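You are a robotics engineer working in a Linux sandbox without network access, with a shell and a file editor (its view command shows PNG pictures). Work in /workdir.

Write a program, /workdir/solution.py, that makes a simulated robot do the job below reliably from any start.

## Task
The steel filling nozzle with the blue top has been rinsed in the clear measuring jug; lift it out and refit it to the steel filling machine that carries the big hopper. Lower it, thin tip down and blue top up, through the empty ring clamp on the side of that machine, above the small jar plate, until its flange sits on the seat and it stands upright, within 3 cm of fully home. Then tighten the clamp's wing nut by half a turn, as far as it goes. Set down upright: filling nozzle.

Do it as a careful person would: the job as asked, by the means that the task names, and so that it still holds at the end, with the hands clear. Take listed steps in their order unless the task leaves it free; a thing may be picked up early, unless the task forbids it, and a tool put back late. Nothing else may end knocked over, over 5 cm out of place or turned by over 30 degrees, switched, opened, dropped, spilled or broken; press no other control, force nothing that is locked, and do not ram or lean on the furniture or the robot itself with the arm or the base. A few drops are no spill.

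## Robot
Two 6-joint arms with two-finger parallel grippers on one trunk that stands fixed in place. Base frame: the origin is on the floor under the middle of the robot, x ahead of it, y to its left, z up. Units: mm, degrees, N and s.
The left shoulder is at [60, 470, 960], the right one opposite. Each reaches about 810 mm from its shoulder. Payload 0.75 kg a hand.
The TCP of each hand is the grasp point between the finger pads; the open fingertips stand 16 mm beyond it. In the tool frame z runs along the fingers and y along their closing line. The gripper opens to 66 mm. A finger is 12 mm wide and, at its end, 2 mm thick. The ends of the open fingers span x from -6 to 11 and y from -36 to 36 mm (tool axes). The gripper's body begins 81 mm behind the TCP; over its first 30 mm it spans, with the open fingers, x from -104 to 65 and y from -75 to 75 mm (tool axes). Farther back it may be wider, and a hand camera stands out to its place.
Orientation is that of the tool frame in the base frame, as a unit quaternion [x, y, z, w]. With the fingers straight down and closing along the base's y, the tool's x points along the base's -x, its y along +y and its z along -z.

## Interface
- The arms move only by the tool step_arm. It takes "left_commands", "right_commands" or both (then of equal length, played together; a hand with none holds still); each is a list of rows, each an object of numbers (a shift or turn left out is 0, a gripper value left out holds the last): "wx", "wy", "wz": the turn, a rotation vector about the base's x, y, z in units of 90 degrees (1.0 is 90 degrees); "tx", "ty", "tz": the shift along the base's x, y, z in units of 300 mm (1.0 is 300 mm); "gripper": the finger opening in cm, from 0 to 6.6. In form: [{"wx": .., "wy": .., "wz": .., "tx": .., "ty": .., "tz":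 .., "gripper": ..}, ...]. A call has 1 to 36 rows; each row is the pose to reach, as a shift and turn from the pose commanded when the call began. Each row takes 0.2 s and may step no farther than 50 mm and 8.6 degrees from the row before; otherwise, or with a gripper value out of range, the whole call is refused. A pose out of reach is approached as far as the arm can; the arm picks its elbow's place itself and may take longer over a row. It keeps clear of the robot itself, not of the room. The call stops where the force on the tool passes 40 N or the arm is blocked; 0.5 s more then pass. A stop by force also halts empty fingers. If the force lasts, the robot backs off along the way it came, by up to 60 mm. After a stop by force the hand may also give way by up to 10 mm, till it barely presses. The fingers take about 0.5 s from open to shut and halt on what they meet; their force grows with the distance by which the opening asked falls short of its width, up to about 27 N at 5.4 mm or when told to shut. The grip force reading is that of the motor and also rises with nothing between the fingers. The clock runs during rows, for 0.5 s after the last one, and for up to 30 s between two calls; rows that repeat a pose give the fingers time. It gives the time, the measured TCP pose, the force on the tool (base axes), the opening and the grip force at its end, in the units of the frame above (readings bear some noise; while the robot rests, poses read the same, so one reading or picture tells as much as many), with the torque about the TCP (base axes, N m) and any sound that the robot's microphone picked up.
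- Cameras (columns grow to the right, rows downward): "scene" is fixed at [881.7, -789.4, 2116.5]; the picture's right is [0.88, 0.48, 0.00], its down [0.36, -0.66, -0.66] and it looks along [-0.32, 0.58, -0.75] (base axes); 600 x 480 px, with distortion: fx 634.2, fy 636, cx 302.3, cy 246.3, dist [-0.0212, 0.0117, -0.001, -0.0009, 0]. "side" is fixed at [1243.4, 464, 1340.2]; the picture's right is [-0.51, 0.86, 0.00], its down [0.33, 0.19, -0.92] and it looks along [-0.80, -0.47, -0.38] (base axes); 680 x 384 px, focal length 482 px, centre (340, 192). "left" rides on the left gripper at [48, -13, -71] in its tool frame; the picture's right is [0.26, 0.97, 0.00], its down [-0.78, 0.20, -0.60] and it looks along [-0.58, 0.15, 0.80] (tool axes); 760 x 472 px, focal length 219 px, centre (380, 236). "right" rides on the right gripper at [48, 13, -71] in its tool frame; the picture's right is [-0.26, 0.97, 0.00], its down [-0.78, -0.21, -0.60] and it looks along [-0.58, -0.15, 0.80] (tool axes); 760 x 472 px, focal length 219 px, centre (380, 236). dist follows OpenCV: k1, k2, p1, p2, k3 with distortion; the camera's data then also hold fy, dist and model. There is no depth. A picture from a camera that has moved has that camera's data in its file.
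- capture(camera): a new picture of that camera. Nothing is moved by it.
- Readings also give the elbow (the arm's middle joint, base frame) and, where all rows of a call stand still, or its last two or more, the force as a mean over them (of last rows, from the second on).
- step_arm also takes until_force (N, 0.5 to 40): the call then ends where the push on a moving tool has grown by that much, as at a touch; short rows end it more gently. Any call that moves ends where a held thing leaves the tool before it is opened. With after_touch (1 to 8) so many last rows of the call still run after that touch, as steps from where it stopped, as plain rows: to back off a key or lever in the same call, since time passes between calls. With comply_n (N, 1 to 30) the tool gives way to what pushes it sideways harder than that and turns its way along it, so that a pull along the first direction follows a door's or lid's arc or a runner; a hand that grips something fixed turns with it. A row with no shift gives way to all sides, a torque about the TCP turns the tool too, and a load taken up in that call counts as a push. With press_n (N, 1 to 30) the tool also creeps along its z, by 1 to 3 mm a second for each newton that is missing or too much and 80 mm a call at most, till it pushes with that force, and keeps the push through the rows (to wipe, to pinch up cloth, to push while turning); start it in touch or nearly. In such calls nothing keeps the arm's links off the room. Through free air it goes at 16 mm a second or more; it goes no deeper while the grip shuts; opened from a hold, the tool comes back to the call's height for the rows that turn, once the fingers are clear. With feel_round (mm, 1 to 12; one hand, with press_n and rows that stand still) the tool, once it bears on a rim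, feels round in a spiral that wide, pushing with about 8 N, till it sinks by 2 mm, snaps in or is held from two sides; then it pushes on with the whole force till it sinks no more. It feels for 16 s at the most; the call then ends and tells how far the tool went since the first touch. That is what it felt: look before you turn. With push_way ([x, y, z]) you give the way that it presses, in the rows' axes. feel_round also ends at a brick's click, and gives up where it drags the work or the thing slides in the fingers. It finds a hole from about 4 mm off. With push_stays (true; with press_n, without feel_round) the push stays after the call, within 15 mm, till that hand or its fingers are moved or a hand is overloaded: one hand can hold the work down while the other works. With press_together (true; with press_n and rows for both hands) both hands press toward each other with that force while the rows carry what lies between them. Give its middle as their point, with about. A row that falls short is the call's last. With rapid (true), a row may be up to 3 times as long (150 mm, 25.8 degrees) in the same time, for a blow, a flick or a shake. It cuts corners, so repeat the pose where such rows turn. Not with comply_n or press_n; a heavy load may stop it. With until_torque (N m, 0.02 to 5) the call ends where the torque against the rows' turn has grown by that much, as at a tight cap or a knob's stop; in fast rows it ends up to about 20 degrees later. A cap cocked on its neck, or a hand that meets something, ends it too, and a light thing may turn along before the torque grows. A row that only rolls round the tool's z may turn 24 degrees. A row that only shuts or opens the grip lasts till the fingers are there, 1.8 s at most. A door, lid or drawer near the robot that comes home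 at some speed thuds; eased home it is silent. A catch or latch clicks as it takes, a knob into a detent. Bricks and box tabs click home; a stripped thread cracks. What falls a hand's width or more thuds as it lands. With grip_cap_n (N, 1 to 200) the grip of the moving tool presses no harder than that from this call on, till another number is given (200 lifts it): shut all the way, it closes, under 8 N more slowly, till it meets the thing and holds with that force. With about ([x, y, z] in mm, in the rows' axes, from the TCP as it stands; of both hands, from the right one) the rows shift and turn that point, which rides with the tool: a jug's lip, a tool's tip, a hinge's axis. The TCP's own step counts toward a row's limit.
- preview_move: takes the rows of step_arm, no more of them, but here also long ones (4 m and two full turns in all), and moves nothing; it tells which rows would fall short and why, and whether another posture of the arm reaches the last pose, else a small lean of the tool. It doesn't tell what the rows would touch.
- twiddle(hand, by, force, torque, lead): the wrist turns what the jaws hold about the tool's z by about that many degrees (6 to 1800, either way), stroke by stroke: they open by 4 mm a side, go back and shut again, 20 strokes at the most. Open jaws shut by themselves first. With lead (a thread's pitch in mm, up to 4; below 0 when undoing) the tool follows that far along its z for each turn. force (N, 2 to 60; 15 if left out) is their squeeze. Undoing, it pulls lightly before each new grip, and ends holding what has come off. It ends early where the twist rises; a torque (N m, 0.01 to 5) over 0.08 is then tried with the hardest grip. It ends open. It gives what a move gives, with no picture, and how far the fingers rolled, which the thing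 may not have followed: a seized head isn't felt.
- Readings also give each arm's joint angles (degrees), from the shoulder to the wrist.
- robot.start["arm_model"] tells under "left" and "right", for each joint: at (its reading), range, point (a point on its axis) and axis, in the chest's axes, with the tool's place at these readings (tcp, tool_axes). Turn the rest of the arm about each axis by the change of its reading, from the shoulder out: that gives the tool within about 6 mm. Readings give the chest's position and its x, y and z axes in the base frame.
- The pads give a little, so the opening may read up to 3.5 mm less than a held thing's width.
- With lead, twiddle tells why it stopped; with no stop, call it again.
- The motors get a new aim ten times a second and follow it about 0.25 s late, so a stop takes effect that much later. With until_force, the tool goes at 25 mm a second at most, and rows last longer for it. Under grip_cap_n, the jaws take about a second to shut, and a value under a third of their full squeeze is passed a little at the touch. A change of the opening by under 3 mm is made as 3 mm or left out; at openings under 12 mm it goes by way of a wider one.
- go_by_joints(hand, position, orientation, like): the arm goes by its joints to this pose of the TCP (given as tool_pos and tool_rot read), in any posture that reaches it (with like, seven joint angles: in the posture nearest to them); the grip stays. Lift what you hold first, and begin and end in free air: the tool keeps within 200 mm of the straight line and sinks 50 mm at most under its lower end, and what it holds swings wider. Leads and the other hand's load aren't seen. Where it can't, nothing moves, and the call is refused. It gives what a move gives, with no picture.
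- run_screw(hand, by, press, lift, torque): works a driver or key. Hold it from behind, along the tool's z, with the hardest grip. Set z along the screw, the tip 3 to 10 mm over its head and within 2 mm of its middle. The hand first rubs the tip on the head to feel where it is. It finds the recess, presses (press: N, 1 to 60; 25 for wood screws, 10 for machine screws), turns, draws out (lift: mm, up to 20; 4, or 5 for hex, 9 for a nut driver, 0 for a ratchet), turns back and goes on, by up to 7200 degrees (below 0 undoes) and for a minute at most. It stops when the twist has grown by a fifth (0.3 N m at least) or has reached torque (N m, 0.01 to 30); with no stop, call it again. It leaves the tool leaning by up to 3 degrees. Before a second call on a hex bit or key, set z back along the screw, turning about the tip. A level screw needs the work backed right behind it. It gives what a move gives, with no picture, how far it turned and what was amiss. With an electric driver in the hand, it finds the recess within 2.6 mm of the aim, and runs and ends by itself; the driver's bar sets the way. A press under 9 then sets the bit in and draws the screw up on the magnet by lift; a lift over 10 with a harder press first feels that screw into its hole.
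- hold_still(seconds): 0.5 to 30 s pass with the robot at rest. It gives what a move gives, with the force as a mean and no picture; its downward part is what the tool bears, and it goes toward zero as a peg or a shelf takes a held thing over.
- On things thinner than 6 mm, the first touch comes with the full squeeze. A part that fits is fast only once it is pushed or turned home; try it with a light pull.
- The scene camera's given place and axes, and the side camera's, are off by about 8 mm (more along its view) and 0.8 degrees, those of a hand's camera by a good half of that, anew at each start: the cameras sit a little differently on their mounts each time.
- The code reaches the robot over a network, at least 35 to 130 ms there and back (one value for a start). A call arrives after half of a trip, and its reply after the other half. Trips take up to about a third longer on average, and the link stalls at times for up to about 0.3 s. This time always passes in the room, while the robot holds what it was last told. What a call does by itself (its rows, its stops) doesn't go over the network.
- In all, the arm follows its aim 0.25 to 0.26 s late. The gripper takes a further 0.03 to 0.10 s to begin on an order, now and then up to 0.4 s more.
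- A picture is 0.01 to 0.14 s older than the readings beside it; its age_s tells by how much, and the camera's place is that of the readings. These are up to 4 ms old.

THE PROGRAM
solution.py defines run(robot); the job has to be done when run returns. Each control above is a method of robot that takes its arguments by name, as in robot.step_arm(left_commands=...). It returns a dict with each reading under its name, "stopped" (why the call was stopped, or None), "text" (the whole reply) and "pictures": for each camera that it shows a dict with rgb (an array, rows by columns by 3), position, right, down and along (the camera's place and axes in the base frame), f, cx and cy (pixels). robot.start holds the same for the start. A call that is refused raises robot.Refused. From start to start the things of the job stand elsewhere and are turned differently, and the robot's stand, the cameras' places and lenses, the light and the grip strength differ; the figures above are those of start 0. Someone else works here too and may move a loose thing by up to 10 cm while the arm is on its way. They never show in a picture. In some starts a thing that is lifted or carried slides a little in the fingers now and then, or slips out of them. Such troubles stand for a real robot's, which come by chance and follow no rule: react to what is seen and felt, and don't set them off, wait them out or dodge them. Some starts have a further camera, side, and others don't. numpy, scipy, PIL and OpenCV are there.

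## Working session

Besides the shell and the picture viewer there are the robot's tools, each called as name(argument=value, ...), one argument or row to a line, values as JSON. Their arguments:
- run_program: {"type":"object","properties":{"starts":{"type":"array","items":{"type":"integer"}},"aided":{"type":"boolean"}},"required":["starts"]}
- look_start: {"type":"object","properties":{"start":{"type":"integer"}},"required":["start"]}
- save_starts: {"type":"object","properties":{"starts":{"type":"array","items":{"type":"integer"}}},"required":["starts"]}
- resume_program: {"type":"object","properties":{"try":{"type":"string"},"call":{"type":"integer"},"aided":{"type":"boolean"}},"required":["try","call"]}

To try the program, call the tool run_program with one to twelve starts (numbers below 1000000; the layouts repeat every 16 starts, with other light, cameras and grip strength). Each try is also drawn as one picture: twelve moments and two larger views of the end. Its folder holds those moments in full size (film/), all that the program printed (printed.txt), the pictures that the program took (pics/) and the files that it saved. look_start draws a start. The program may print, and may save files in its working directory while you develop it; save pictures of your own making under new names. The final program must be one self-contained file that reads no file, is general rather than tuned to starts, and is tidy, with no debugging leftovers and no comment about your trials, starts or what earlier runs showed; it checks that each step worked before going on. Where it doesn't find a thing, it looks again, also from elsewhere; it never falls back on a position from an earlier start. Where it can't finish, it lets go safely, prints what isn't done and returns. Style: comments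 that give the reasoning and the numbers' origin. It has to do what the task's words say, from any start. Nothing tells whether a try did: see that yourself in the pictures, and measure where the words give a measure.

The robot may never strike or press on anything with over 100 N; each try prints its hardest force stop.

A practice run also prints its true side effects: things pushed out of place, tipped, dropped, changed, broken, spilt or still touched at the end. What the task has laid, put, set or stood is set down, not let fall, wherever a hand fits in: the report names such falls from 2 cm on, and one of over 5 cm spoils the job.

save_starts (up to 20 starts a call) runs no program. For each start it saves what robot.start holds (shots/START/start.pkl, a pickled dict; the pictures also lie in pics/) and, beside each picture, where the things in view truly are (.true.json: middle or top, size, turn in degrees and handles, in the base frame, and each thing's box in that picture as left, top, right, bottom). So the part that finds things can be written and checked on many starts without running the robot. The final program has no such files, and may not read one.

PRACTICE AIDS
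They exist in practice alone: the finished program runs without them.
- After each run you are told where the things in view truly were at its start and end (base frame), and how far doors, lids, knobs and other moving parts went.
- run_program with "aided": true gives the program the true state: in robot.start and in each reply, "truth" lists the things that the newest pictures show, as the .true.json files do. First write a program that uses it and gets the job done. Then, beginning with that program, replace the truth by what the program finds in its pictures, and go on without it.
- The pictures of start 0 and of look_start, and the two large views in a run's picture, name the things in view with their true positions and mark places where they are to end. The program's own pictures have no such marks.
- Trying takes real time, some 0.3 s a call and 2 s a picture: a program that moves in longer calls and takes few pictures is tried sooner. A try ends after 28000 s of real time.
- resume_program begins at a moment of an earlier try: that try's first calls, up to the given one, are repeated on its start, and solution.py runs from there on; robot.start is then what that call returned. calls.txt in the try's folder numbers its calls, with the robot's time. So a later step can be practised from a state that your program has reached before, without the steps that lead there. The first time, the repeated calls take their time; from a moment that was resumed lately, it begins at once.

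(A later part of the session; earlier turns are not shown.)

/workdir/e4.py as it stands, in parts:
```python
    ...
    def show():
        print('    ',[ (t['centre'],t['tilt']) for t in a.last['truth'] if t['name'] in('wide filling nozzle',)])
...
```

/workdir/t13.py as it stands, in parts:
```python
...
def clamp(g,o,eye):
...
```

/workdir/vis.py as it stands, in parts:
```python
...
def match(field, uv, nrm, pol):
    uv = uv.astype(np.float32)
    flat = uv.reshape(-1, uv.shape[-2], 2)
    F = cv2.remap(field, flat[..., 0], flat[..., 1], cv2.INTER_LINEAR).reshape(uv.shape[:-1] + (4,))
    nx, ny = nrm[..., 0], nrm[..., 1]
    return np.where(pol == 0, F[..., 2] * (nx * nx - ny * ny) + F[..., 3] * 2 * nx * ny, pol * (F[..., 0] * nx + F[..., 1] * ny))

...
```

run_program(
  starts=[16,17,18,19,20,21,23,30],
  aided=true,
)

```text
start 16: the program ran to its end; ended at 100 s after 65 calls; force stops 0; side effects: none; picture: runs/018_start16/film.png
truly, at the start (base frame, mm): wide filling nozzle middle [475.0, 53.0, 968.0], turned -90.0 degrees; nozzle holder top [750.0, 320.0, 918.0], turned -90.0 degrees; clamp wing nut middle [724.0, 272.0, 1023.0], turned to 180.0 degrees (shut 0.0, open 180.0); fill button middle [675.0, 480.0, 951.0], slid to -0.0 (shut 0.0, open 3.0); lotion jug middle [475.0, 38.0, 920.0], turned -90.0 degrees; nozzle clamp middle [733.0, 310.0, 1024.0], turned to 0.0 degrees (shut 0.0, open 40.0)
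truly, at the end (base frame, mm): wide filling nozzle middle [749.0, 319.0, 1044.0], turned -90.0 degrees; nozzle holder top [750.0, 320.0, 918.0], turned -90.0 degrees; clamp wing nut middle [723.0, 272.0, 1023.0], turned to -0.0 degrees (shut 0.0, open 180.0); nozzle clamp middle [732.0, 310.0, 1024.0], turned to 0.7 degrees (shut 0.0, open 40.0); rear clamp half middle [768.0, 310.0, 1024.0], turned to 0.7 degrees (shut 0.0, open 40.0); fill button middle [675.0, 480.0, 951.0], slid to -0.0 (shut 0.0, open 3.0); lotion jug middle [475.0, 38.0, 920.0], turned -90.0 degrees; purge cup middle [850.0, 210.0, 876.0], turned -90.0 degrees; hopper lid middle [850.0, 475.0, 1282.0], turned -90.0 degrees; open cream jar middle [645.0, 10.0, 868.0], turned -40.0 degrees; dose dial middle [675.0, 610.0, 955.0], turned to 120.0 degrees (shut 0.0, open 120.0); seals drawer middle [502.0, 130.0, 738.0], slid to 0.0 (shut 0.0, open 340.0); fine filling nozzle middle [1005.0, 410.0, 974.0], turned -90.0 degrees; open cream jar middle [660.0, -75.0, 868.0], turned -15.0 degrees
truly, parts that move: clamp wing nut turns from 0 (shut) to 180 (open) degrees: 180 at the start, -0 to 180 on the way, -0 at the end; fill button slides from 0 (shut) to 3 (open) mm: -0 at the start, -0 to -0 on the way, -0 at the end; nozzle clamp turns from 0 (shut) to 40 (open) degrees: 0 at the start, 0 to 0.7 on the way, 0.7 at the end; rear clamp half turns from 0 (shut) to 40 (open) degrees: 0 at the start, 0 to 0.7 on the way, 0.7 at the end; dose dial turns from 0 (shut) to 120 (open) degrees: 120 at the start, 120 to 120 on the way, 120 at the end; filler piston slides from 0 (shut) to 40 (open) mm: -0 at the start, -0 to -0 on the way, -0 at the end; seals drawer slides from 0 (shut) to 340 (open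) mm: 0 at the start, 0 to 0 on the way, 0 at the end; filler power switch turns from 0 (shut) to 90 (open) degrees: 90 at the start, 90 to 90 on the way, 90 at the end
#63 stroke from #50 (180, np.True_)
#65 Done: the nozzle stands in the ring clamp, and the wing nut is at its stop.
#65 calls 65 real 114 s

start 17: the program ran to its end; ended at 109 s after 75 calls; force stops 0; side effects: none; picture: runs/018_start17/film.png
truly, at the start (base frame, mm): wide filling nozzle middle [469.0, -30.0, 968.0], turned -90.0 degrees; nozzle holder top [700.0, 170.0, 918.0], turned -90.0 degrees; clamp wing nut middle [674.0, 122.0, 1023.0], turned to 180.0 degrees (shut 0.0, open 180.0); lotion jug middle [469.0, -45.0, 920.0], turned -90.0 degrees; jar cap middle [595.0, -425.0, 886.0], turned -50.0 degrees; nozzle clamp middle [683.0, 160.0, 1024.0], turned to 0.0 degrees (shut 0.0, open 40.0); fill button middle [625.0, 330.0, 951.0], slid to -0.0 (shut 0.0, open 3.0); filled cream jar middle [595.0, -425.0, 868.0], turned -50.0 degrees; jar cap middle [605.0, -340.0, 886.0], turned -90.0 degrees; rear clamp half middle [717.0, 160.0, 1024.0], turned to 0.0 degrees (shut 0.0, open 40.0); jar puck middle [630.0, -575.0, 892.0], turned -87.0 degrees; filled cream jar middle [605.0, -340.0, 868.0], turned -90.0 degrees
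truly, at the end (base frame, mm): wide filling nozzle middle [699.0, 169.0, 1044.0], turned -98.0 degrees; nozzle holder top [700.0, 170.0, 918.0], turned -90.0 degrees; clamp wing nut middle [673.0, 122.0, 1023.0], turned to -0.0 degrees (shut 0.0, open 180.0); nozzle clamp middle [683.0, 160.0, 1024.0], turned to 0.1 degrees (shut 0.0, open 40.0); rear clamp half middle [717.0, 160.0, 1024.0], turned to 0.1 degrees (shut 0.0, open 40.0); lotion jug middle [469.0, -45.0, 920.0], turned -90.0 degrees; fill button middle [625.0, 330.0, 951.0], slid to -0.0 (shut 0.0, open 3.0); purge cup middle [800.0, 60.0, 876.0], turned -90.0 degrees; hopper lid middle [800.0, 325.0, 1282.0], turned -90.0 degrees; open cream jar middle [595.0, -140.0, 868.0], turned -40.0 degrees; dose dial middle [625.0, 460.0, 955.0], turned to 120.0 degrees (shut 0.0, open 120.0); jar cap middle [595.0, -425.0, 886.0], turned -50.0 degrees; fine filling nozzle middle [955.0, 260.0, 974.0], turned -90.0 degrees; open cream jar middle [610.0, -225.0, 868.0], turned -15.0 degrees; filled cream jar middle [595.0, -425.0, 868.0], turned -50.0 degrees; jar cap middle [605.0, -340.0, 886.0], turned -90.0 degrees
truly, parts that move: clamp wing nut turns from 0 (shut) to 180 (open) degrees: 180 at the start, -0 to 180 on the way, -0 at the end; nozzle clamp turns from 0 (shut) to 40 (open) degrees: 0 at the start, 0 to 0.6 on the way, 0.1 at the end; fill button slides from 0 (shut) to 3 (open) mm: -0 at the start, -0 to -0 on the way, -0 at the end; rear clamp half turns from 0 (shut) to 40 (open) degrees: 0 at the start, 0 to 0.6 on the way, 0.1 at the end; dose dial turns from 0 (shut) to 120 (open) degrees: 120 at the start, 120 to 120 on the way, 120 at the end; filler piston slides from 0 (shut)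 to 40 (open) mm: -0 at the start, -0 to -0 on the way, -0 at the end
#5 nozzle moved [19.7 24.8 -1.7] lean 0
#15 slid [1.6 3.1 1.7] 1.1 deg tip [476.3 -27.8 852. ]
#62 stroke from #50 (170, False)
#73 stroke from #62 (180, np.True_)
#75 Done: the nozzle stands in the ring clamp, and the wing nut is at its stop.
#75 calls 75 real 131 s

start 18: the program ran to its end; ended at 91 s after 60 calls; force stops 0; side effects: none; picture: runs/018_start18/film.png
truly, at the start (base frame, mm): wide filling nozzle middle [382.0, 170.0, 968.0], turned -90.0 degrees; nozzle holder top [700.0, 370.0, 918.0], turned -90.0 degrees; clamp wing nut middle [674.0, 322.0, 1023.0], turned to 180.0 degrees (shut 0.0, open 180.0); lotion jug middle [382.0, 155.0, 920.0], turned -90.0 degrees; nozzle clamp middle [683.0, 360.0, 1024.0], turned to 0.0 degrees (shut 0.0, open 40.0); check scale tare button middle [579.0, -610.0, 867.0], slid to -0.0 (shut 0.0, open 2.0); jar puck middle [630.0, -375.0, 892.0], turned -87.0 degrees
truly, at the end (base frame, mm): wide filling nozzle middle [699.0, 370.0, 1044.0], turned -83.0 degrees; nozzle holder top [700.0, 370.0, 918.0], turned -90.0 degrees; clamp wing nut middle [673.0, 322.0, 1023.0], turned to -0.0 degrees (shut 0.0, open 180.0); nozzle clamp middle [682.0, 360.0, 1024.0], turned to 0.3 degrees (shut 0.0, open 40.0); rear clamp half middle [718.0, 360.0, 1024.0], turned to 0.3 degrees (shut 0.0, open 40.0); fill button middle [625.0, 530.0, 951.0], slid to -0.0 (shut 0.0, open 3.0); lotion jug middle [382.0, 155.0, 920.0], turned -90.0 degrees; purge cup middle [800.0, 260.0, 876.0], turned -90.0 degrees; hopper lid middle [800.0, 525.0, 1282.0], turned -90.0 degrees; open cream jar middle [595.0, 60.0, 868.0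], turned -40.0 degrees; dose dial middle [625.0, 660.0, 955.0], turned to 120.0 degrees (shut 0.0, open 120.0); fine filling nozzle middle [955.0, 460.0, 974.0], turned -90.0 degrees; open cream jar middle [610.0, -25.0, 868.0], turned -15.0 degrees; check scale tare button middle [579.0, -610.0, 867.0], slid to -0.0 (shut 0.0, open 2.0); jar puck middle [630.0, -375.0, 892.0], turned -87.0 degrees
truly, parts that move: clamp wing nut turns from 0 (shut) to 180 (open) degrees: 180 at the start, -0 to 180 on the way, -0 at the end; nozzle clamp turns from 0 (shut) to 40 (open) degrees: 0 at the start, 0 to 1.1 on the way, 0.3 at the end; check scale tare button slides from 0 (shut) to 2 (open) mm: -0 at the start, -0 to -0 on the way, -0 at the end; rear clamp half turns from 0 (shut) to 40 (open) degrees: 0 at the start, 0 to 1.1 on the way, 0.3 at the end; fill button slides from 0 (shut) to 3 (open) mm: -0 at the start, -0 to -0 on the way, -0 at the end; dose dial turns from 0 (shut) to 120 (open) degrees: 120 at the start, 120 to 120 on the way, 120 at the end; filler piston slides from 0 (shut) to 40 (open) mm: -0 at the start, -0 to -0 on the way, -0 at the end
#14 slid [2.2 2.1 2.8] 0.6 deg tip [387.1 166.5 849.7]
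#32 slid [-3.6 -0.2 -0.9] 1.0 deg tip [ 707.4  365.2 1033.1]
#42 slid [-1.9 -0.1  3.3] 1.4 deg tip [704.4 365.4 926.7]
#58 stroke from #46 (180, np.True_)
#60 Done: the nozzle stands in the ring clamp, and the wing nut is at its stop.
#60 calls 60 real 110 s

start 19: the program ran to its end; ended at 114 s after 74 calls; force stops 0; side effects: none; picture: runs/018_start19/film.png
truly, at the start (base frame, mm): wide filling nozzle middle [314.0, -80.0, 968.0], turned -90.0 degrees; nozzle holder top [650.0, 120.0, 918.0], turned -90.0 degrees; clamp wing nut middle [624.0, 72.0, 1023.0], turned to 180.0 degrees (shut 0.0, open 180.0); lotion jug middle [314.0, -95.0, 920.0], turned -90.0 degrees; nozzle clamp middle [633.0, 110.0, 1024.0], turned to 0.0 degrees (shut 0.0, open 40.0); fill button middle [575.0, 280.0, 951.0], slid to -0.0 (shut 0.0, open 3.0); open cream jar middle [545.0, -190.0, 868.0], turned -40.0 degrees; rear clamp half middle [667.0, 110.0, 1024.0], turned to 0.0 degrees (shut 0.0, open 40.0); seals drawer middle [402.0, -70.0, 738.0], slid to 0.0 (shut 0.0, open 340.0); open cream jar middle [560.0, -275.0, 868.0], turned -15.0 degrees
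truly, at the end (base frame, mm): wide filling nozzle middle [649.0, 120.0, 1044.0], turned -87.0 degrees; nozzle holder top [650.0, 120.0, 918.0], turned -90.0 degrees; clamp wing nut middle [623.0, 72.0, 1023.0], turned to -0.0 degrees (shut 0.0, open 180.0); nozzle clamp middle [632.0, 110.0, 1024.0], turned to 0.5 degrees (shut 0.0, open 40.0); rear clamp half middle [668.0, 110.0, 1024.0], turned to 0.5 degrees (shut 0.0, open 40.0); fill button middle [575.0, 280.0, 951.0], slid to -0.0 (shut 0.0, open 3.0); lotion jug middle [314.0, -95.0, 920.0], turned -90.0 degrees; purge cup middle [750.0, 10.0, 876.0], turned -90.0 degrees; hopper lid middle [750.0, 275.0, 1282.0], turned -90.0 degrees; open cream jar middle [545.0, -190.0, 868.0], turned -40.0 degrees; jar cap middle [545.0, -475.0, 886.0], turned -50.0 degrees; dose dial middle [575.0, 410.0, 955.0], turned to 120.0 degrees (shut 0.0, open 120.0); jar cap middle [555.0, -390.0, 886.0], turned -90.0 degrees; filled cream jar middle [545.0, -475.0, 868.0], turned -50.0 degrees; filled cream jar middle [555.0, -390.0, 868.0], turned -90.0 degrees; fine filling nozzle middle [905.0, 210.0, 974.0], turned -90.0 degrees
truly, parts that move: clamp wing nut turns from 0 (shut) to 180 (open) degrees: 180 at the start, -0 to 180 on the way, -0 at the end; nozzle clamp turns from 0 (shut) to 40 (open) degrees: 0 at the start, 0 to 0.5 on the way, 0.5 at the end; fill button slides from 0 (shut) to 3 (open) mm: -0 at the start, -0 to -0 on the way, -0 at the end; rear clamp half turns from 0 (shut) to 40 (open) degrees: 0 at the start, 0 to 0.5 on the way, 0.5 at the end; seals drawer slides from 0 (shut) to 340 (open) mm: 0 at the start, 0 to 0 on the way, 0 at the end; dose dial turns from 0 (shut) to 120 (open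) degrees: 120 at the start, 120 to 120 on the way, 120 at the end; filler piston slides from 0 (shut) to 40 (open) mm: -0 at the start, -0 to -0 on the way, -0 at the end
#40 lower_to from #38 CAUGHT [-3.1  1.6 -4.1]
#72 stroke from #60 (180, np.True_)
#74 Done: the nozzle stands in the ring clamp, and the wing nut is at its stop.
#74 calls 74 real 136 s

start 20: the program ran to its end; ended at 135 s after 93 calls; force stops 0; side effects: none; picture: runs/018_start20/film.png
truly, at the start (base frame, mm): wide filling nozzle middle [375.0, -198.0, 968.0], turned -90.0 degrees; nozzle holder top [650.0, -80.0, 918.0], turned -90.0 degrees; clamp wing nut middle [624.0, -128.0, 1023.0], turned to 180.0 degrees (shut 0.0, open 180.0); lotion jug middle [375.0, -213.0, 920.0], turned -90.0 degrees; filler power switch middle [575.0, 340.0, 955.0], turned to 90.0 degrees (shut 0.0, open 90.0); nozzle clamp middle [633.0, -90.0, 1024.0], turned to 0.0 degrees (shut 0.0, open 40.0); rear clamp half middle [667.0, -90.0, 1024.0], turned to 0.0 degrees (shut 0.0, open 40.0); dose dial middle [575.0, 210.0, 955.0], turned to 120.0 degrees (shut 0.0, open 120.0); open cream jar middle [545.0, -390.0, 868.0], turned -40.0 degrees; seals drawer middle [402.0, -270.0, 738.0], slid to 0.0 (shut 0.0, open 340.0); fill button middle [575.0, 80.0, 951.0], slid to -0.0 (shut 0.0, open 3.0)
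truly, at the end (base frame, mm): wide filling nozzle middle [650.0, -81.0, 1044.0], turned -65.0 degrees; nozzle holder top [650.0, -80.0, 918.0], turned -90.0 degrees; clamp wing nut middle [623.0, -128.0, 1023.0], turned to -0.0 degrees (shut 0.0, open 180.0); nozzle clamp middle [632.0, -90.0, 1024.0], turned to 0.7 degrees (shut 0.0, open 40.0); rear clamp half middle [668.0, -90.0, 1024.0], turned to 0.7 degrees (shut 0.0, open 40.0); lotion jug middle [375.0, -213.0, 920.0], turned -90.0 degrees; fill button middle [575.0, 80.0, 951.0], slid to -0.0 (shut 0.0, open 3.0); purge cup middle [750.0, -190.0, 876.0], turned -90.0 degrees; hopper lid middle [750.0, 75.0, 1282.0], turned -90.0 degrees; open cream jar middle [545.0, -390.0, 868.0], turned -40.0 degrees; filler power switch middle [575.0, 340.0, 955.0], turned to 90.0 degrees (shut 0.0, open 90.0); dose dial middle [575.0, 210.0, 955.0], turned to 120.0 degrees (shut 0.0, open 120.0); seals drawer middle [402.0, -270.0, 738.0], slid to 0.0 (shut 0.0, open 340.0); fine filling nozzle middle [905.0, 10.0, 974.0], turned -90.0 degrees; open cream jar middle [560.0, -475.0, 868.0], turned -15.0 degrees
truly, parts that move: clamp wing nut turns from 0 (shut) to 180 (open) degrees: 180 at the start, -0 to 180 on the way, -0 at the end; filler power switch turns from 0 (shut) to 90 (open) degrees: 90 at the start, 90 to 90 on the way, 90 at the end; nozzle clamp turns from 0 (shut) to 40 (open) degrees: 0 at the start, 0 to 0.7 on the way, 0.7 at the end; rear clamp half turns from 0 (shut) to 40 (open) degrees: 0 at the start, 0 to 0.7 on the way, 0.7 at the end; dose dial turns from 0 (shut) to 120 (open) degrees: 120 at the start, 120 to 120 on the way, 120 at the end; seals drawer slides from 0 (shut) to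 340 (open) mm: 0 at the start, 0 to 0 on the way, 0 at the end; fill button slides from 0 (shut) to 3 (open) mm: -0 at the start, -0 to -0 on the way, -0 at the end; filler piston slides from 0 (shut) to 40 (open) mm: -0 at the start, -0 to -0 on the way, -0 at the end
#16 slid [-20.3   0.5  -0.9] 0.4 deg tip [ 381.3 -197.8  852.9]
#18 slid [-32.7  -0.2  -5.6] 1.8 deg tip [ 374.9 -206.1  852.7]
#20 stand_up from #18 lean 1.2
#23 stopped ['stopped in row 10 (right hand): the held thing left the tool; the commanded pose is now th']
#26 slid [-0.2 -0.9 -9.3] 2.4 deg tip [ 376.  -204.6  853. ]
#26 slide_grip from #20 held [ 41.3  -1.1 -16. ] [-1.  -1.4] lean 1.5
#28 slid [-18.5   0.8  -0.3] 0.6 deg tip [ 375.5 -198.3  855.6]
#30 stand_up from #28 lean 1.1
#34 slid [-1.   0.4 -3.3] 1.6 deg tip [ 375.4 -190.3  855.5]
#34 slide_grip from #30 held [ 35.8  -0.2 -18.4] [0.1 0.9] lean 2.2
#36 slid [-14.    0.1  -0.9] 0.3 deg tip [ 373.9 -186.9  858.7]
#38 stand_up from #36 lean 2.2
#42 slid [-0.7 -0.5 -4.1] 0.9 deg tip [ 375.6 -185.3  855.6]
#42 slide_grip from #38 held [ 38.5  -1.1 -23.5] [-1.1  0.2] lean 1.9
#56 slid [-3.4  0.5 -3.3] 1.6 deg tip [ 590.6 -105.7 1058.9]
#91 stroke from #78 (180, np.True_)
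#93 Done: the nozzle stands in the ring clamp, and the wing nut is at its stop.
#93 calls 93 real 193 s

start 21: the program ran to its end; ended at 93 s after 62 calls; force stops 0; side effects: none; picture: runs/018_start21/film.png
truly, at the start (base frame, mm): wide filling nozzle middle [375.0, -84.0, 968.0], turned -90.0 degrees; nozzle holder top [650.0, 220.0, 918.0], turned -90.0 degrees; clamp wing nut middle [624.0, 172.0, 1023.0], turned to 180.0 degrees (shut 0.0, open 180.0); nozzle clamp middle [633.0, 210.0, 1024.0], turned to 0.0 degrees (shut 0.0, open 40.0); lotion jug middle [375.0, -99.0, 920.0], turned -90.0 degrees; jar cap middle [545.0, -375.0, 886.0], turned -50.0 degrees; rear clamp half middle [667.0, 210.0, 1024.0], turned to 0.0 degrees (shut 0.0, open 40.0); fill button middle [575.0, 380.0, 951.0], slid to -0.0 (shut 0.0, open 3.0); filled cream jar middle [545.0, -375.0, 868.0], turned -50.0 degrees; jar puck middle [580.0, -525.0, 892.0], turned -87.0 degrees; jar cap middle [555.0, -290.0, 886.0], turned -90.0 degrees; filled cream jar middle [555.0, -290.0, 868.0], turned -90.0 degrees; packing drawer middle [402.0, -530.0, 738.0], slid to 0.0 (shut 0.0, open 340.0)
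truly, at the end (base frame, mm): wide filling nozzle middle [649.0, 219.0, 1044.0], turned -86.0 degrees; nozzle holder top [650.0, 220.0, 918.0], turned -90.0 degrees; clamp wing nut middle [623.0, 172.0, 1023.0], turned to -0.0 degrees (shut 0.0, open 180.0); nozzle clamp middle [632.0, 210.0, 1024.0], turned to 0.6 degrees (shut 0.0, open 40.0); rear clamp half middle [668.0, 210.0, 1024.0], turned to 0.6 degrees (shut 0.0, open 40.0); fill button middle [575.0, 380.0, 951.0], slid to -0.0 (shut 0.0, open 3.0); purge cup middle [750.0, 110.0, 876.0], turned -90.0 degrees; hopper lid middle [750.0, 375.0, 1282.0], turned -90.0 degrees; open cream jar middle [545.0, -90.0, 868.0], turned -40.0 degrees; lotion jug middle [375.0, -99.0, 920.0], turned -90.0 degrees; dose dial middle [575.0, 510.0, 955.0], turned to 120.0 degrees (shut 0.0, open 120.0); jar cap middle [545.0, -375.0, 886.0], turned -50.0 degrees; filled cream jar middle [545.0, -375.0, 868.0], turned -50.0 degrees; jar puck middle [580.0, -525.0, 892.0], turned -87.0 degrees; jar cap middle [555.0, -290.0, 886.0], turned -90.0 degrees; fine filling nozzle middle [905.0, 310.0, 974.0], turned -90.0 degrees
truly, parts that move: clamp wing nut turns from 0 (shut) to 180 (open) degrees: 180 at the start, -0 to 180 on the way, -0 at the end; nozzle clamp turns from 0 (shut) to 40 (open) degrees: 0 at the start, 0 to 0.6 on the way, 0.6 at the end; rear clamp half turns from 0 (shut) to 40 (open) degrees: 0 at the start, 0 to 0.6 on the way, 0.6 at the end; fill button slides from 0 (shut) to 3 (open) mm: -0 at the start, -0 to -0 on the way, -0 at the end; packing drawer slides from 0 (shut) to 340 (open) mm: 0 at the start, 0 to 0 on the way, 0 at the end; dose dial turns from 0 (shut) to 120 (open) degrees: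 120 at the start, 120 to 120 on the way, 120 at the end; filler piston slides from 0 (shut) to 40 (open) mm: -0 at the start, -0 to -0 on the way, -0 at the end
#14 slid [ 0.4  2.6 -1.5] 1.0 deg tip [374.7 -81.9 855.6]
#26 slid [-1.5 -0.7 -2.6] 1.1 deg tip [ 375.9  -80.4 1024.4]
#28 slid [-3.2 -0.7 -3.6] 1.6 deg tip [ 579.8  220.7 1059.5]
#60 stroke from #46 (180, np.True_)
#62 Done: the nozzle stands in the ring clamp, and the wing nut is at its stop.
#62 calls 62 real 114 s

start 23: the program ran to its end; ended at 93 s after 62 calls; force stops 0; side effects: none; picture: runs/018_start23/film.png
truly, at the start (base frame, mm): wide filling nozzle middle [475.0, -47.0, 968.0], turned -90.0 degrees; nozzle holder top [750.0, 320.0, 918.0], turned -90.0 degrees; clamp wing nut middle [724.0, 272.0, 1023.0], turned to 180.0 degrees (shut 0.0, open 180.0); lotion jug middle [475.0, -62.0, 920.0], turned -90.0 degrees
truly, at the end (base frame, mm): wide filling nozzle middle [749.0, 320.0, 1044.0], turned -82.0 degrees; nozzle holder top [750.0, 320.0, 918.0], turned -90.0 degrees; clamp wing nut middle [723.0, 272.0, 1023.0], turned to -0.0 degrees (shut 0.0, open 180.0); nozzle clamp middle [732.0, 310.0, 1024.0], turned to 0.5 degrees (shut 0.0, open 40.0); rear clamp half middle [768.0, 310.0, 1024.0], turned to 0.5 degrees (shut 0.0, open 40.0); fill button middle [675.0, 480.0, 951.0], slid to -0.0 (shut 0.0, open 3.0); purge cup middle [850.0, 210.0, 876.0], turned -90.0 degrees; hopper lid middle [850.0, 475.0, 1282.0], turned -90.0 degrees; open cream jar middle [645.0, 10.0, 868.0], turned -40.0 degrees; dose dial middle [675.0, 610.0, 955.0], turned to 120.0 degrees (shut 0.0, open 120.0); lotion jug middle [475.0, -62.0, 920.0], turned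 -90.0 degrees; seals drawer middle [502.0, 130.0, 738.0], slid to 0.0 (shut 0.0, open 340.0); fine filling nozzle middle [1005.0, 410.0, 974.0], turned -90.0 degrees; open cream jar middle [660.0, -75.0, 868.0], turned -15.0 degrees
truly, parts that move: clamp wing nut turns from 0 (shut) to 180 (open) degrees: 180 at the start, -0 to 180 on the way, -0 at the end; nozzle clamp turns from 0 (shut) to 40 (open) degrees: 0 at the start, 0 to 0.5 on the way, 0.5 at the end; rear clamp half turns from 0 (shut) to 40 (open) degrees: 0 at the start, 0 to 0.5 on the way, 0.5 at the end; fill button slides from 0 (shut) to 3 (open) mm: -0 at the start, -0 to -0 on the way, -0 at the end; dose dial turns from 0 (shut) to 120 (open) degrees: 120 at the start, 120 to 120 on the way, 120 at the end; seals drawer slides from 0 (shut) to 340 (open) mm: 0 at the start, 0 to 0 on the way, 0 at the end; filler piston slides from 0 (shut) to 40 (open) mm: -0 at the start, -0 to -0 on the way, -0 at the end; filler power switch turns from 0 (shut) to 90 (open) degrees: 90 at the start, 90 to 90 on the way, 90 at the end
#24 nozzle not seen
#60 stroke from #48 (180, np.True_)
#62 Done: the nozzle stands in the ring clamp, and the wing nut is at its stop.
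#62 calls 62 real 117 s

start 30: the program ran to its end; ended at 89 s after 62 calls; force stops 1, the hardest at 50 N; side effects: none; picture: runs/018_start30/film.png
truly, at the start (base frame, mm): wide filling nozzle middle [375.0, -622.0, 968.0], turned -90.0 degrees; nozzle holder top [650.0, -480.0, 918.0], turned -90.0 degrees; clamp wing nut middle [624.0, -528.0, 1023.0], turned to 180.0 degrees (shut 0.0, open 180.0); lotion jug middle [375.0, -637.0, 920.0], turned -90.0 degrees; fill button middle [575.0, -320.0, 951.0], slid to -0.0 (shut 0.0, open 3.0); nozzle clamp middle [633.0, -490.0, 1024.0], turned to 0.0 degrees (shut 0.0, open 40.0); rear clamp half middle [667.0, -490.0, 1024.0], turned to 0.0 degrees (shut 0.0, open 40.0); dose dial middle [575.0, -190.0, 955.0], turned to 120.0 degrees (shut 0.0, open 120.0)
truly, at the end (base frame, mm): wide filling nozzle middle [649.0, -481.0, 1044.0], turned -84.0 degrees; nozzle holder top [650.0, -480.0, 918.0], turned -90.0 degrees; clamp wing nut middle [624.0, -528.0, 1023.0], turned to 0.0 degrees (shut 0.0, open 180.0); nozzle clamp middle [633.0, -490.0, 1024.0], turned to -0.0 degrees (shut 0.0, open 40.0); rear clamp half middle [667.0, -490.0, 1024.0], turned to -0.0 degrees (shut 0.0, open 40.0); lotion jug middle [375.0, -637.0, 920.0], turned -90.0 degrees; fill button middle [575.0, -320.0, 951.0], slid to -0.0 (shut 0.0, open 3.0); purge cup middle [750.0, -590.0, 876.0], turned -90.0 degrees; hopper lid middle [750.0, -325.0, 1282.0], turned -90.0 degrees; open cream jar middle [545.0, -790.0, 868.0], turned -40.0 degrees; dose dial middle [575.0, -190.0, 955.0], turned to 120.0 degrees (shut 0.0, open 120.0); fine filling nozzle middle [905.0, -390.0, 974.0], turned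 -90.0 degrees
truly, parts that move: clamp wing nut turns from 0 (shut) to 180 (open) degrees: 180 at the start, -0 to 180 on the way, 0 at the end; fill button slides from 0 (shut) to 3 (open) mm: -0 at the start, -0 to -0 on the way, -0 at the end; nozzle clamp turns from 0 (shut) to 40 (open) degrees: 0 at the start, 0 to 0.1 on the way, -0 at the end; rear clamp half turns from 0 (shut) to 40 (open) degrees: 0 at the start, 0 to 0.1 on the way, -0 at the end; dose dial turns from 0 (shut) to 120 (open) degrees: 120 at the start, 120 to 120 on the way, 120 at the end; filler piston slides from 0 (shut) to 40 (open) mm: -0 at the start, -0 to -0 on the way, -0 at the end
#5 nozzle moved [-44.2 -11.1 -17.6] lean 1
#60 stroke from #46 (180, np.True_)
#62 Done: the nozzle stands in the ring clamp, and the wing nut is at its stop.
#62 calls 62 real 108 s
```

```bash
cd /workdir; cat > show.sh <<'E'
#!/bin/sh
# show.sh run first last
grep -v "look derr" runs/$1/dev.txt | awk -v a=$2 -v b=$3 '{ if (match($0,/^  #[0-9]+/)) n=substr($0,4,RLENGTH-3)+0; if (n>=a && n<=b) print }' | sed "s/\[(.clamp.*'lotion', \(\[[^]]*\]\).*/jug \1/; s/\[(.clamp.*//; s/dq \[[^]]*\]//" | cut -c1-150
E
chmod +x show.sh; ./show.sh 018_start30 49 60; echo; ./show.sh 018_start23 19 26; echo; ./show.sh 018_start19 27 48; grep -h "nozzle \[" runs/018_*/dev.txt | grep "range 5" | awk '{print $(NF-3)}' | sort -n | awk '{a[NR]=$1} END {print a[1],a[2],a[3],a[int(NR*.05)],a[int(NR*.25)],a[int(NR/2)],a[NR]}'; grep -h " ring \[" runs/018_*/dev.txt | awk '{print $NF}' | sort -n | tr '\n' ' '
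```

```text
  #49 t67 go [ 562.7 -534.4 1031.4] err [-0.1 -1.5 -1.6] [ 0.1  0.6 -0.1]  ++-+-- F[-14   2   2] w40.0/0
  #50 t68 go [ 580.5 -534.4 1028.8] err [-1.2 -0.2 -2.2] [-0.   0.5 -0.1]  ++-++- F[-15   2   0] w40.0/0
  #51 t69 go [ 601.3 -534.4 1025.9] err [-0.3 -0.4 -1.6] [-0.1  0.1 -0.3]  ++-++- F[-14   1   2] w40.0/0
  #52 fingers (0,) [ 601.9 -534.6 1025.6] F[-16   1   1] w9.2/33
  #53 t74 go [ 601.8 -534.4 1025.9] err [-0.4  0.3 -3.1] [-0.6  0.7  0.1]  ++--++ F[-27   2   1] w6.2/33
  #54 t78 go [ 601.8 -534.4 1025.9] err [ 0.1  1.6 -3.1] [-0.8  0.5  0.5]  -+-+-+ F[-25   4   3] w5.9/33
  #55 t81 go [ 601.8 -534.4 1025.9] err [-0.4  3.  -1.8] [-0.6  0.5  0.6]  ---+-+ F[-11   2 -12] w6.8/33
  #56 t82 go [ 601.8 -534.4 1025.9] err [-0.3  3.3 -2.1] [-3.4  0.4  1.1]  -+-+-+ F[-25   2   1] w7.3/33
  #58 swing right [-10.5  11.3 117.5 -20.8 -32.7 112.3] [ 599.4 -530.4 1018.5] F[-16   4   1] w21.1/0
  #59 fingers (44,) [ 600.3 -531.1 1018.9] F[-10   3   4] w44.0/0
  #60 t87 go [ 567.7 -534.4 1030.6] err [ 0.5  0.4 -0.7] [-0.1 -0.1  0.1]  --+--- F[17 -2 -3] w44.0/0
stroke from #46 (180, np.True_)

  #19 t28 go [ 484.6  -43.1 1086.7] err [-0.2  0.8 -0.7] [-0.2  0.4  0.3]  ---++- F[  1  -4 -12] w26.9/33
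      truth [473.0, -47.0, 1025.0] tilt 0 [909.0, 1141.0] jug [475.0, -62.0, 920.0]
     nozzle [ 482.9  -43.3 1143.8] [0.4 0.2] 0.66 lean range 5
  #21 t30 go [ 484.6  -43.1 1121.7] err [ 0.2  0.5 -0.8] [-0.3  0.5 -0. ]  ---++- F[  0  -3 -11] w26.9/33
      truth [473.0, -48.0, 1060.0] tilt 1 [943.0, 1176.0] jug [475.0, -62.0, 920.0]
     nozzle [ 483.1  -43.6 1178.5] [0.5 0.3] 0.65 lean range 5
     nozzle [ 483.1  -43.6 1178.5] [0.5 0.3] 0.65 lean range 35
  #23 t32 go [ 483.3  -42.9 1161.7] err [1.2 1.2 0.2] [-0.1  0.3 -0.1]  ---++- F[  2  -3 -10] w26.9/33
      truth [473.0, -48.0, 1100.0] tilt 0 [984.0, 1217.0] jug [475.0, -62.0, 920.0]
     nozzle [ 483.2  -42.3 1218.1] [-0.4 -0.6] 0.37 lean range 5
     nozzle [ 508.8  -50.4 1215.3] [13.4 -3.9] 0.32 lean range 35
nozzle not seen
  #25 t35 go [ 473.4  -40.8 1201.3] err [ 0.3  0.1 -2.9] [-0.3  0.8 -0. ]  +----- F[  4  -2 -11] w26.9/33
      truth [465.0, -48.0, 1138.0] tilt 3 [1020.0, 1255.0] jug [475.0, -62.0, 920.0]
     nozzle [ 469.4  -41.2 1255.2] [-2.5  1.1] 0.61 lean range 5
     nozzle [ 468.3  -40.9 1255.6] [-2.9  1.1] 0.64 lean range 35

  #27 t39 go [ 307.1  -73.5 1198.2] err [ 0.3  1.7 -1.7] [ 0.1 -0.1  0.3]  -+-++- F[ -4  27 -12] w28.6/33
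      truth [312.0, -76.0, 1139.0] tilt 0 [1022.0, 1255.0] jug [314.0, -95.0, 920.0]
     nozzle [ 308.9  -71.8 1253.3] [-0.2 -0.1] 0.77 lean range 5
  #29 t44 go [ 573.4  139.6 1233.4] err [-0.   0.6  1.3] [ 0.   0.1 -0. ]  -+-++- F[-16  13 -11] w28.6/33
      truth [578.0, 135.0, 1179.0] tilt 0 [1063.0, 1295.0] jug [314.0, -95.0, 920.0]
     nozzle [ 574.   140.1 1291.7] [0.1 0.2] 0.75 lean range 5
  #31 t48 go [ 641.2  127.7 1229.3] err [ 0.5 -0.6 -1.1] [0.  0.1 0.2]  -+-++- F[-22  16 -10] w28.6/33
      truth [647.0, 122.0, 1172.0] tilt 1 [1056.0, 1288.0] jug [314.0, -95.0, 920.0]
     nozzle [ 642.1  127.7 1285.6] [-0.4  0.3] 0.75 lean range 5
     ring [ 645.2  124.5 1020.2] vs guess [ 0.8 -1.3  1.3] 0.75
  #33 t51 go [ 642.9  126.1 1213.5] err [ 0.7 -0.4 -1.9] [-0.1  0.4 -0. ]  -++-++ F[-7  4 -3] w28.6/33
      truth [648.0, 121.0, 1154.0] tilt 0 [1038.0, 1270.0] 
     nozzle [ 644.9  125.5 1267.2] [0.4 0. ] 0.74 lean range 5
     ring [ 645.2  124.3 1020.3] vs guess [-0.  -0.2  0.1] 0.72
  #35 t52 go [ 642.9  126.  1199.6] err [ 0.8 -1.6 -2.9] [-0.3  0.5 -0.2]  +++-++ F[ 4 -5  2] w28.6/33
  #36 t54 go [ 642.9  126.  1199.6] err [ 1.4 -0.9 -3.2] [-0.3  0.2 -0. ]  +-+--+ F[ 22 -17  -2] w28.6/33
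  #37 t55 go [ 642.9  126.  1199.6] err [ 0.1  0.3 -1.4] [0.  0.2 0.1]  +-++-- F[ 24 -19  -1] w28.6/32
      truth [648.0, 122.0, 1141.0] tilt 0 [1025.0, 1257.0] 
     nozzle [ 644.1  126.2 1254.1] [ 0.2 -0.1] 0.74 lean range 5
     ring [ 645.3  124.4 1020.7] vs guess [0.1 0.2 0.5] 0.70
  #39 t58 go [ 643.   126.1 1174.1] err [-3.4  0.6 18.2] [-0.7 -1.7 -0.3]  +++--+ F[ 16 -13  14] w28.4/33
      truth [645.0, 122.0, 1136.0] tilt 1 [1019.0, 1252.0] 
     nozzle [ 639.9  126.3 1248.6] [-0.6  0.1] 0.75 lean range 5
lower_to from #38 CAUGHT [-3.1  1.6 -4.1]
  #41 t60 go [ 642.1  125.9 1230.9] err [-1.1  0.9  1.9] [ 0.1 -0.3 -0.1]  ++-+-- F[-20  18 -10] w28.4/33
      truth [647.0, 122.0, 1176.0] tilt 1 [1059.0, 1292.0] jug [314.0, -95.0, 920.0]
     nozzle [ 641.4  127.  1289.1] [-0.8 -0.1] 0.73 lean range 5
     ring [ 645.4  125.  1020.6] vs guess [ 0.2  0.5 -0.1] 0.76
  #43 t63 go [ 644.3  126.1 1213.8] err [-0.2 -0.2 -2.1] [0.2 0.1 0.2]  +++--+ F[ 1 -1  2] w28.4/33
      truth [649.0, 121.0, 1154.0] tilt 0 [1038.0, 1270.0] 
     nozzle [ 645.5  125.5 1267.3] [ 0.3 -0.2] 0.74 lean range 5
     ring [ 645.4  124.7 1020.7] vs guess [-0.1 -0.2  0.1] 0.75
  #45 t65 go [ 644.1  125.9 1199.9] err [-0.3 -2.5 -5.8] [ 0.4  0.6 -0.2]  +++-++ F[ 6 -6  3] w28.4/32
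  #46 t66 go [ 644.1  125.9 1199.9] err [-0.5 -0.4  4. ] [-0.4 -0.3 -0. ]  -----+ F[  2   0 -13] w28.4/32
  #47 t68 go [ 644.1  125.9 1199.9] err [-0.6  0.2  2.5] [-0.4 -0.4  0.1]  --+--+ F[ 24 -18  -2] w28.4/32
      truth [649.0, 121.0, 1145.0] tilt 1 [1029.0, 1261.0] 
     nozzle [ 644.5  125.8 1258.1] [-0.4  0.3] 0.74 lean range 5
     ring [ 645.5  124.1 1020.7] vs guess [ 0.1 -0.7  0. ] 0.72
0.37 0.56 0.57 0.60 0.68 0.72 0.86
0.31 0.33 0.34 0.66 0.67 0.67 0.69 0.70 0.70 0.70 0.71 0.71 0.72 0.72 0.72 0.72 0.72 0.72 0.73 0.73 0.74 0.74 0.75 0.75 0.75 0.75 0.76 0.76 0.76 0.77 0.78 0.78 0.78 0.81 0.83 
```

```bash
cd /workdir; python3 -c "
import cv2, numpy as np
fs=['018_start23/fit_024','018_start19/fit_038','018_start16/fit_014','018_start20/fit_058']
import glob
out=[cv2.resize(cv2.imread('runs/%s.jpg'%f)[:,300:1244],(640,640),interpolation=cv2.INTER_AREA) if glob.glob('runs/%s.jpg'%f) else np.zeros((640,640,3),np.uint8) for f in fs]
cv2.imwrite('v/a.png',np.vstack([np.hstack(out[:2]),np.hstack(out[2:])]))
"
```

```text
(no output)
```

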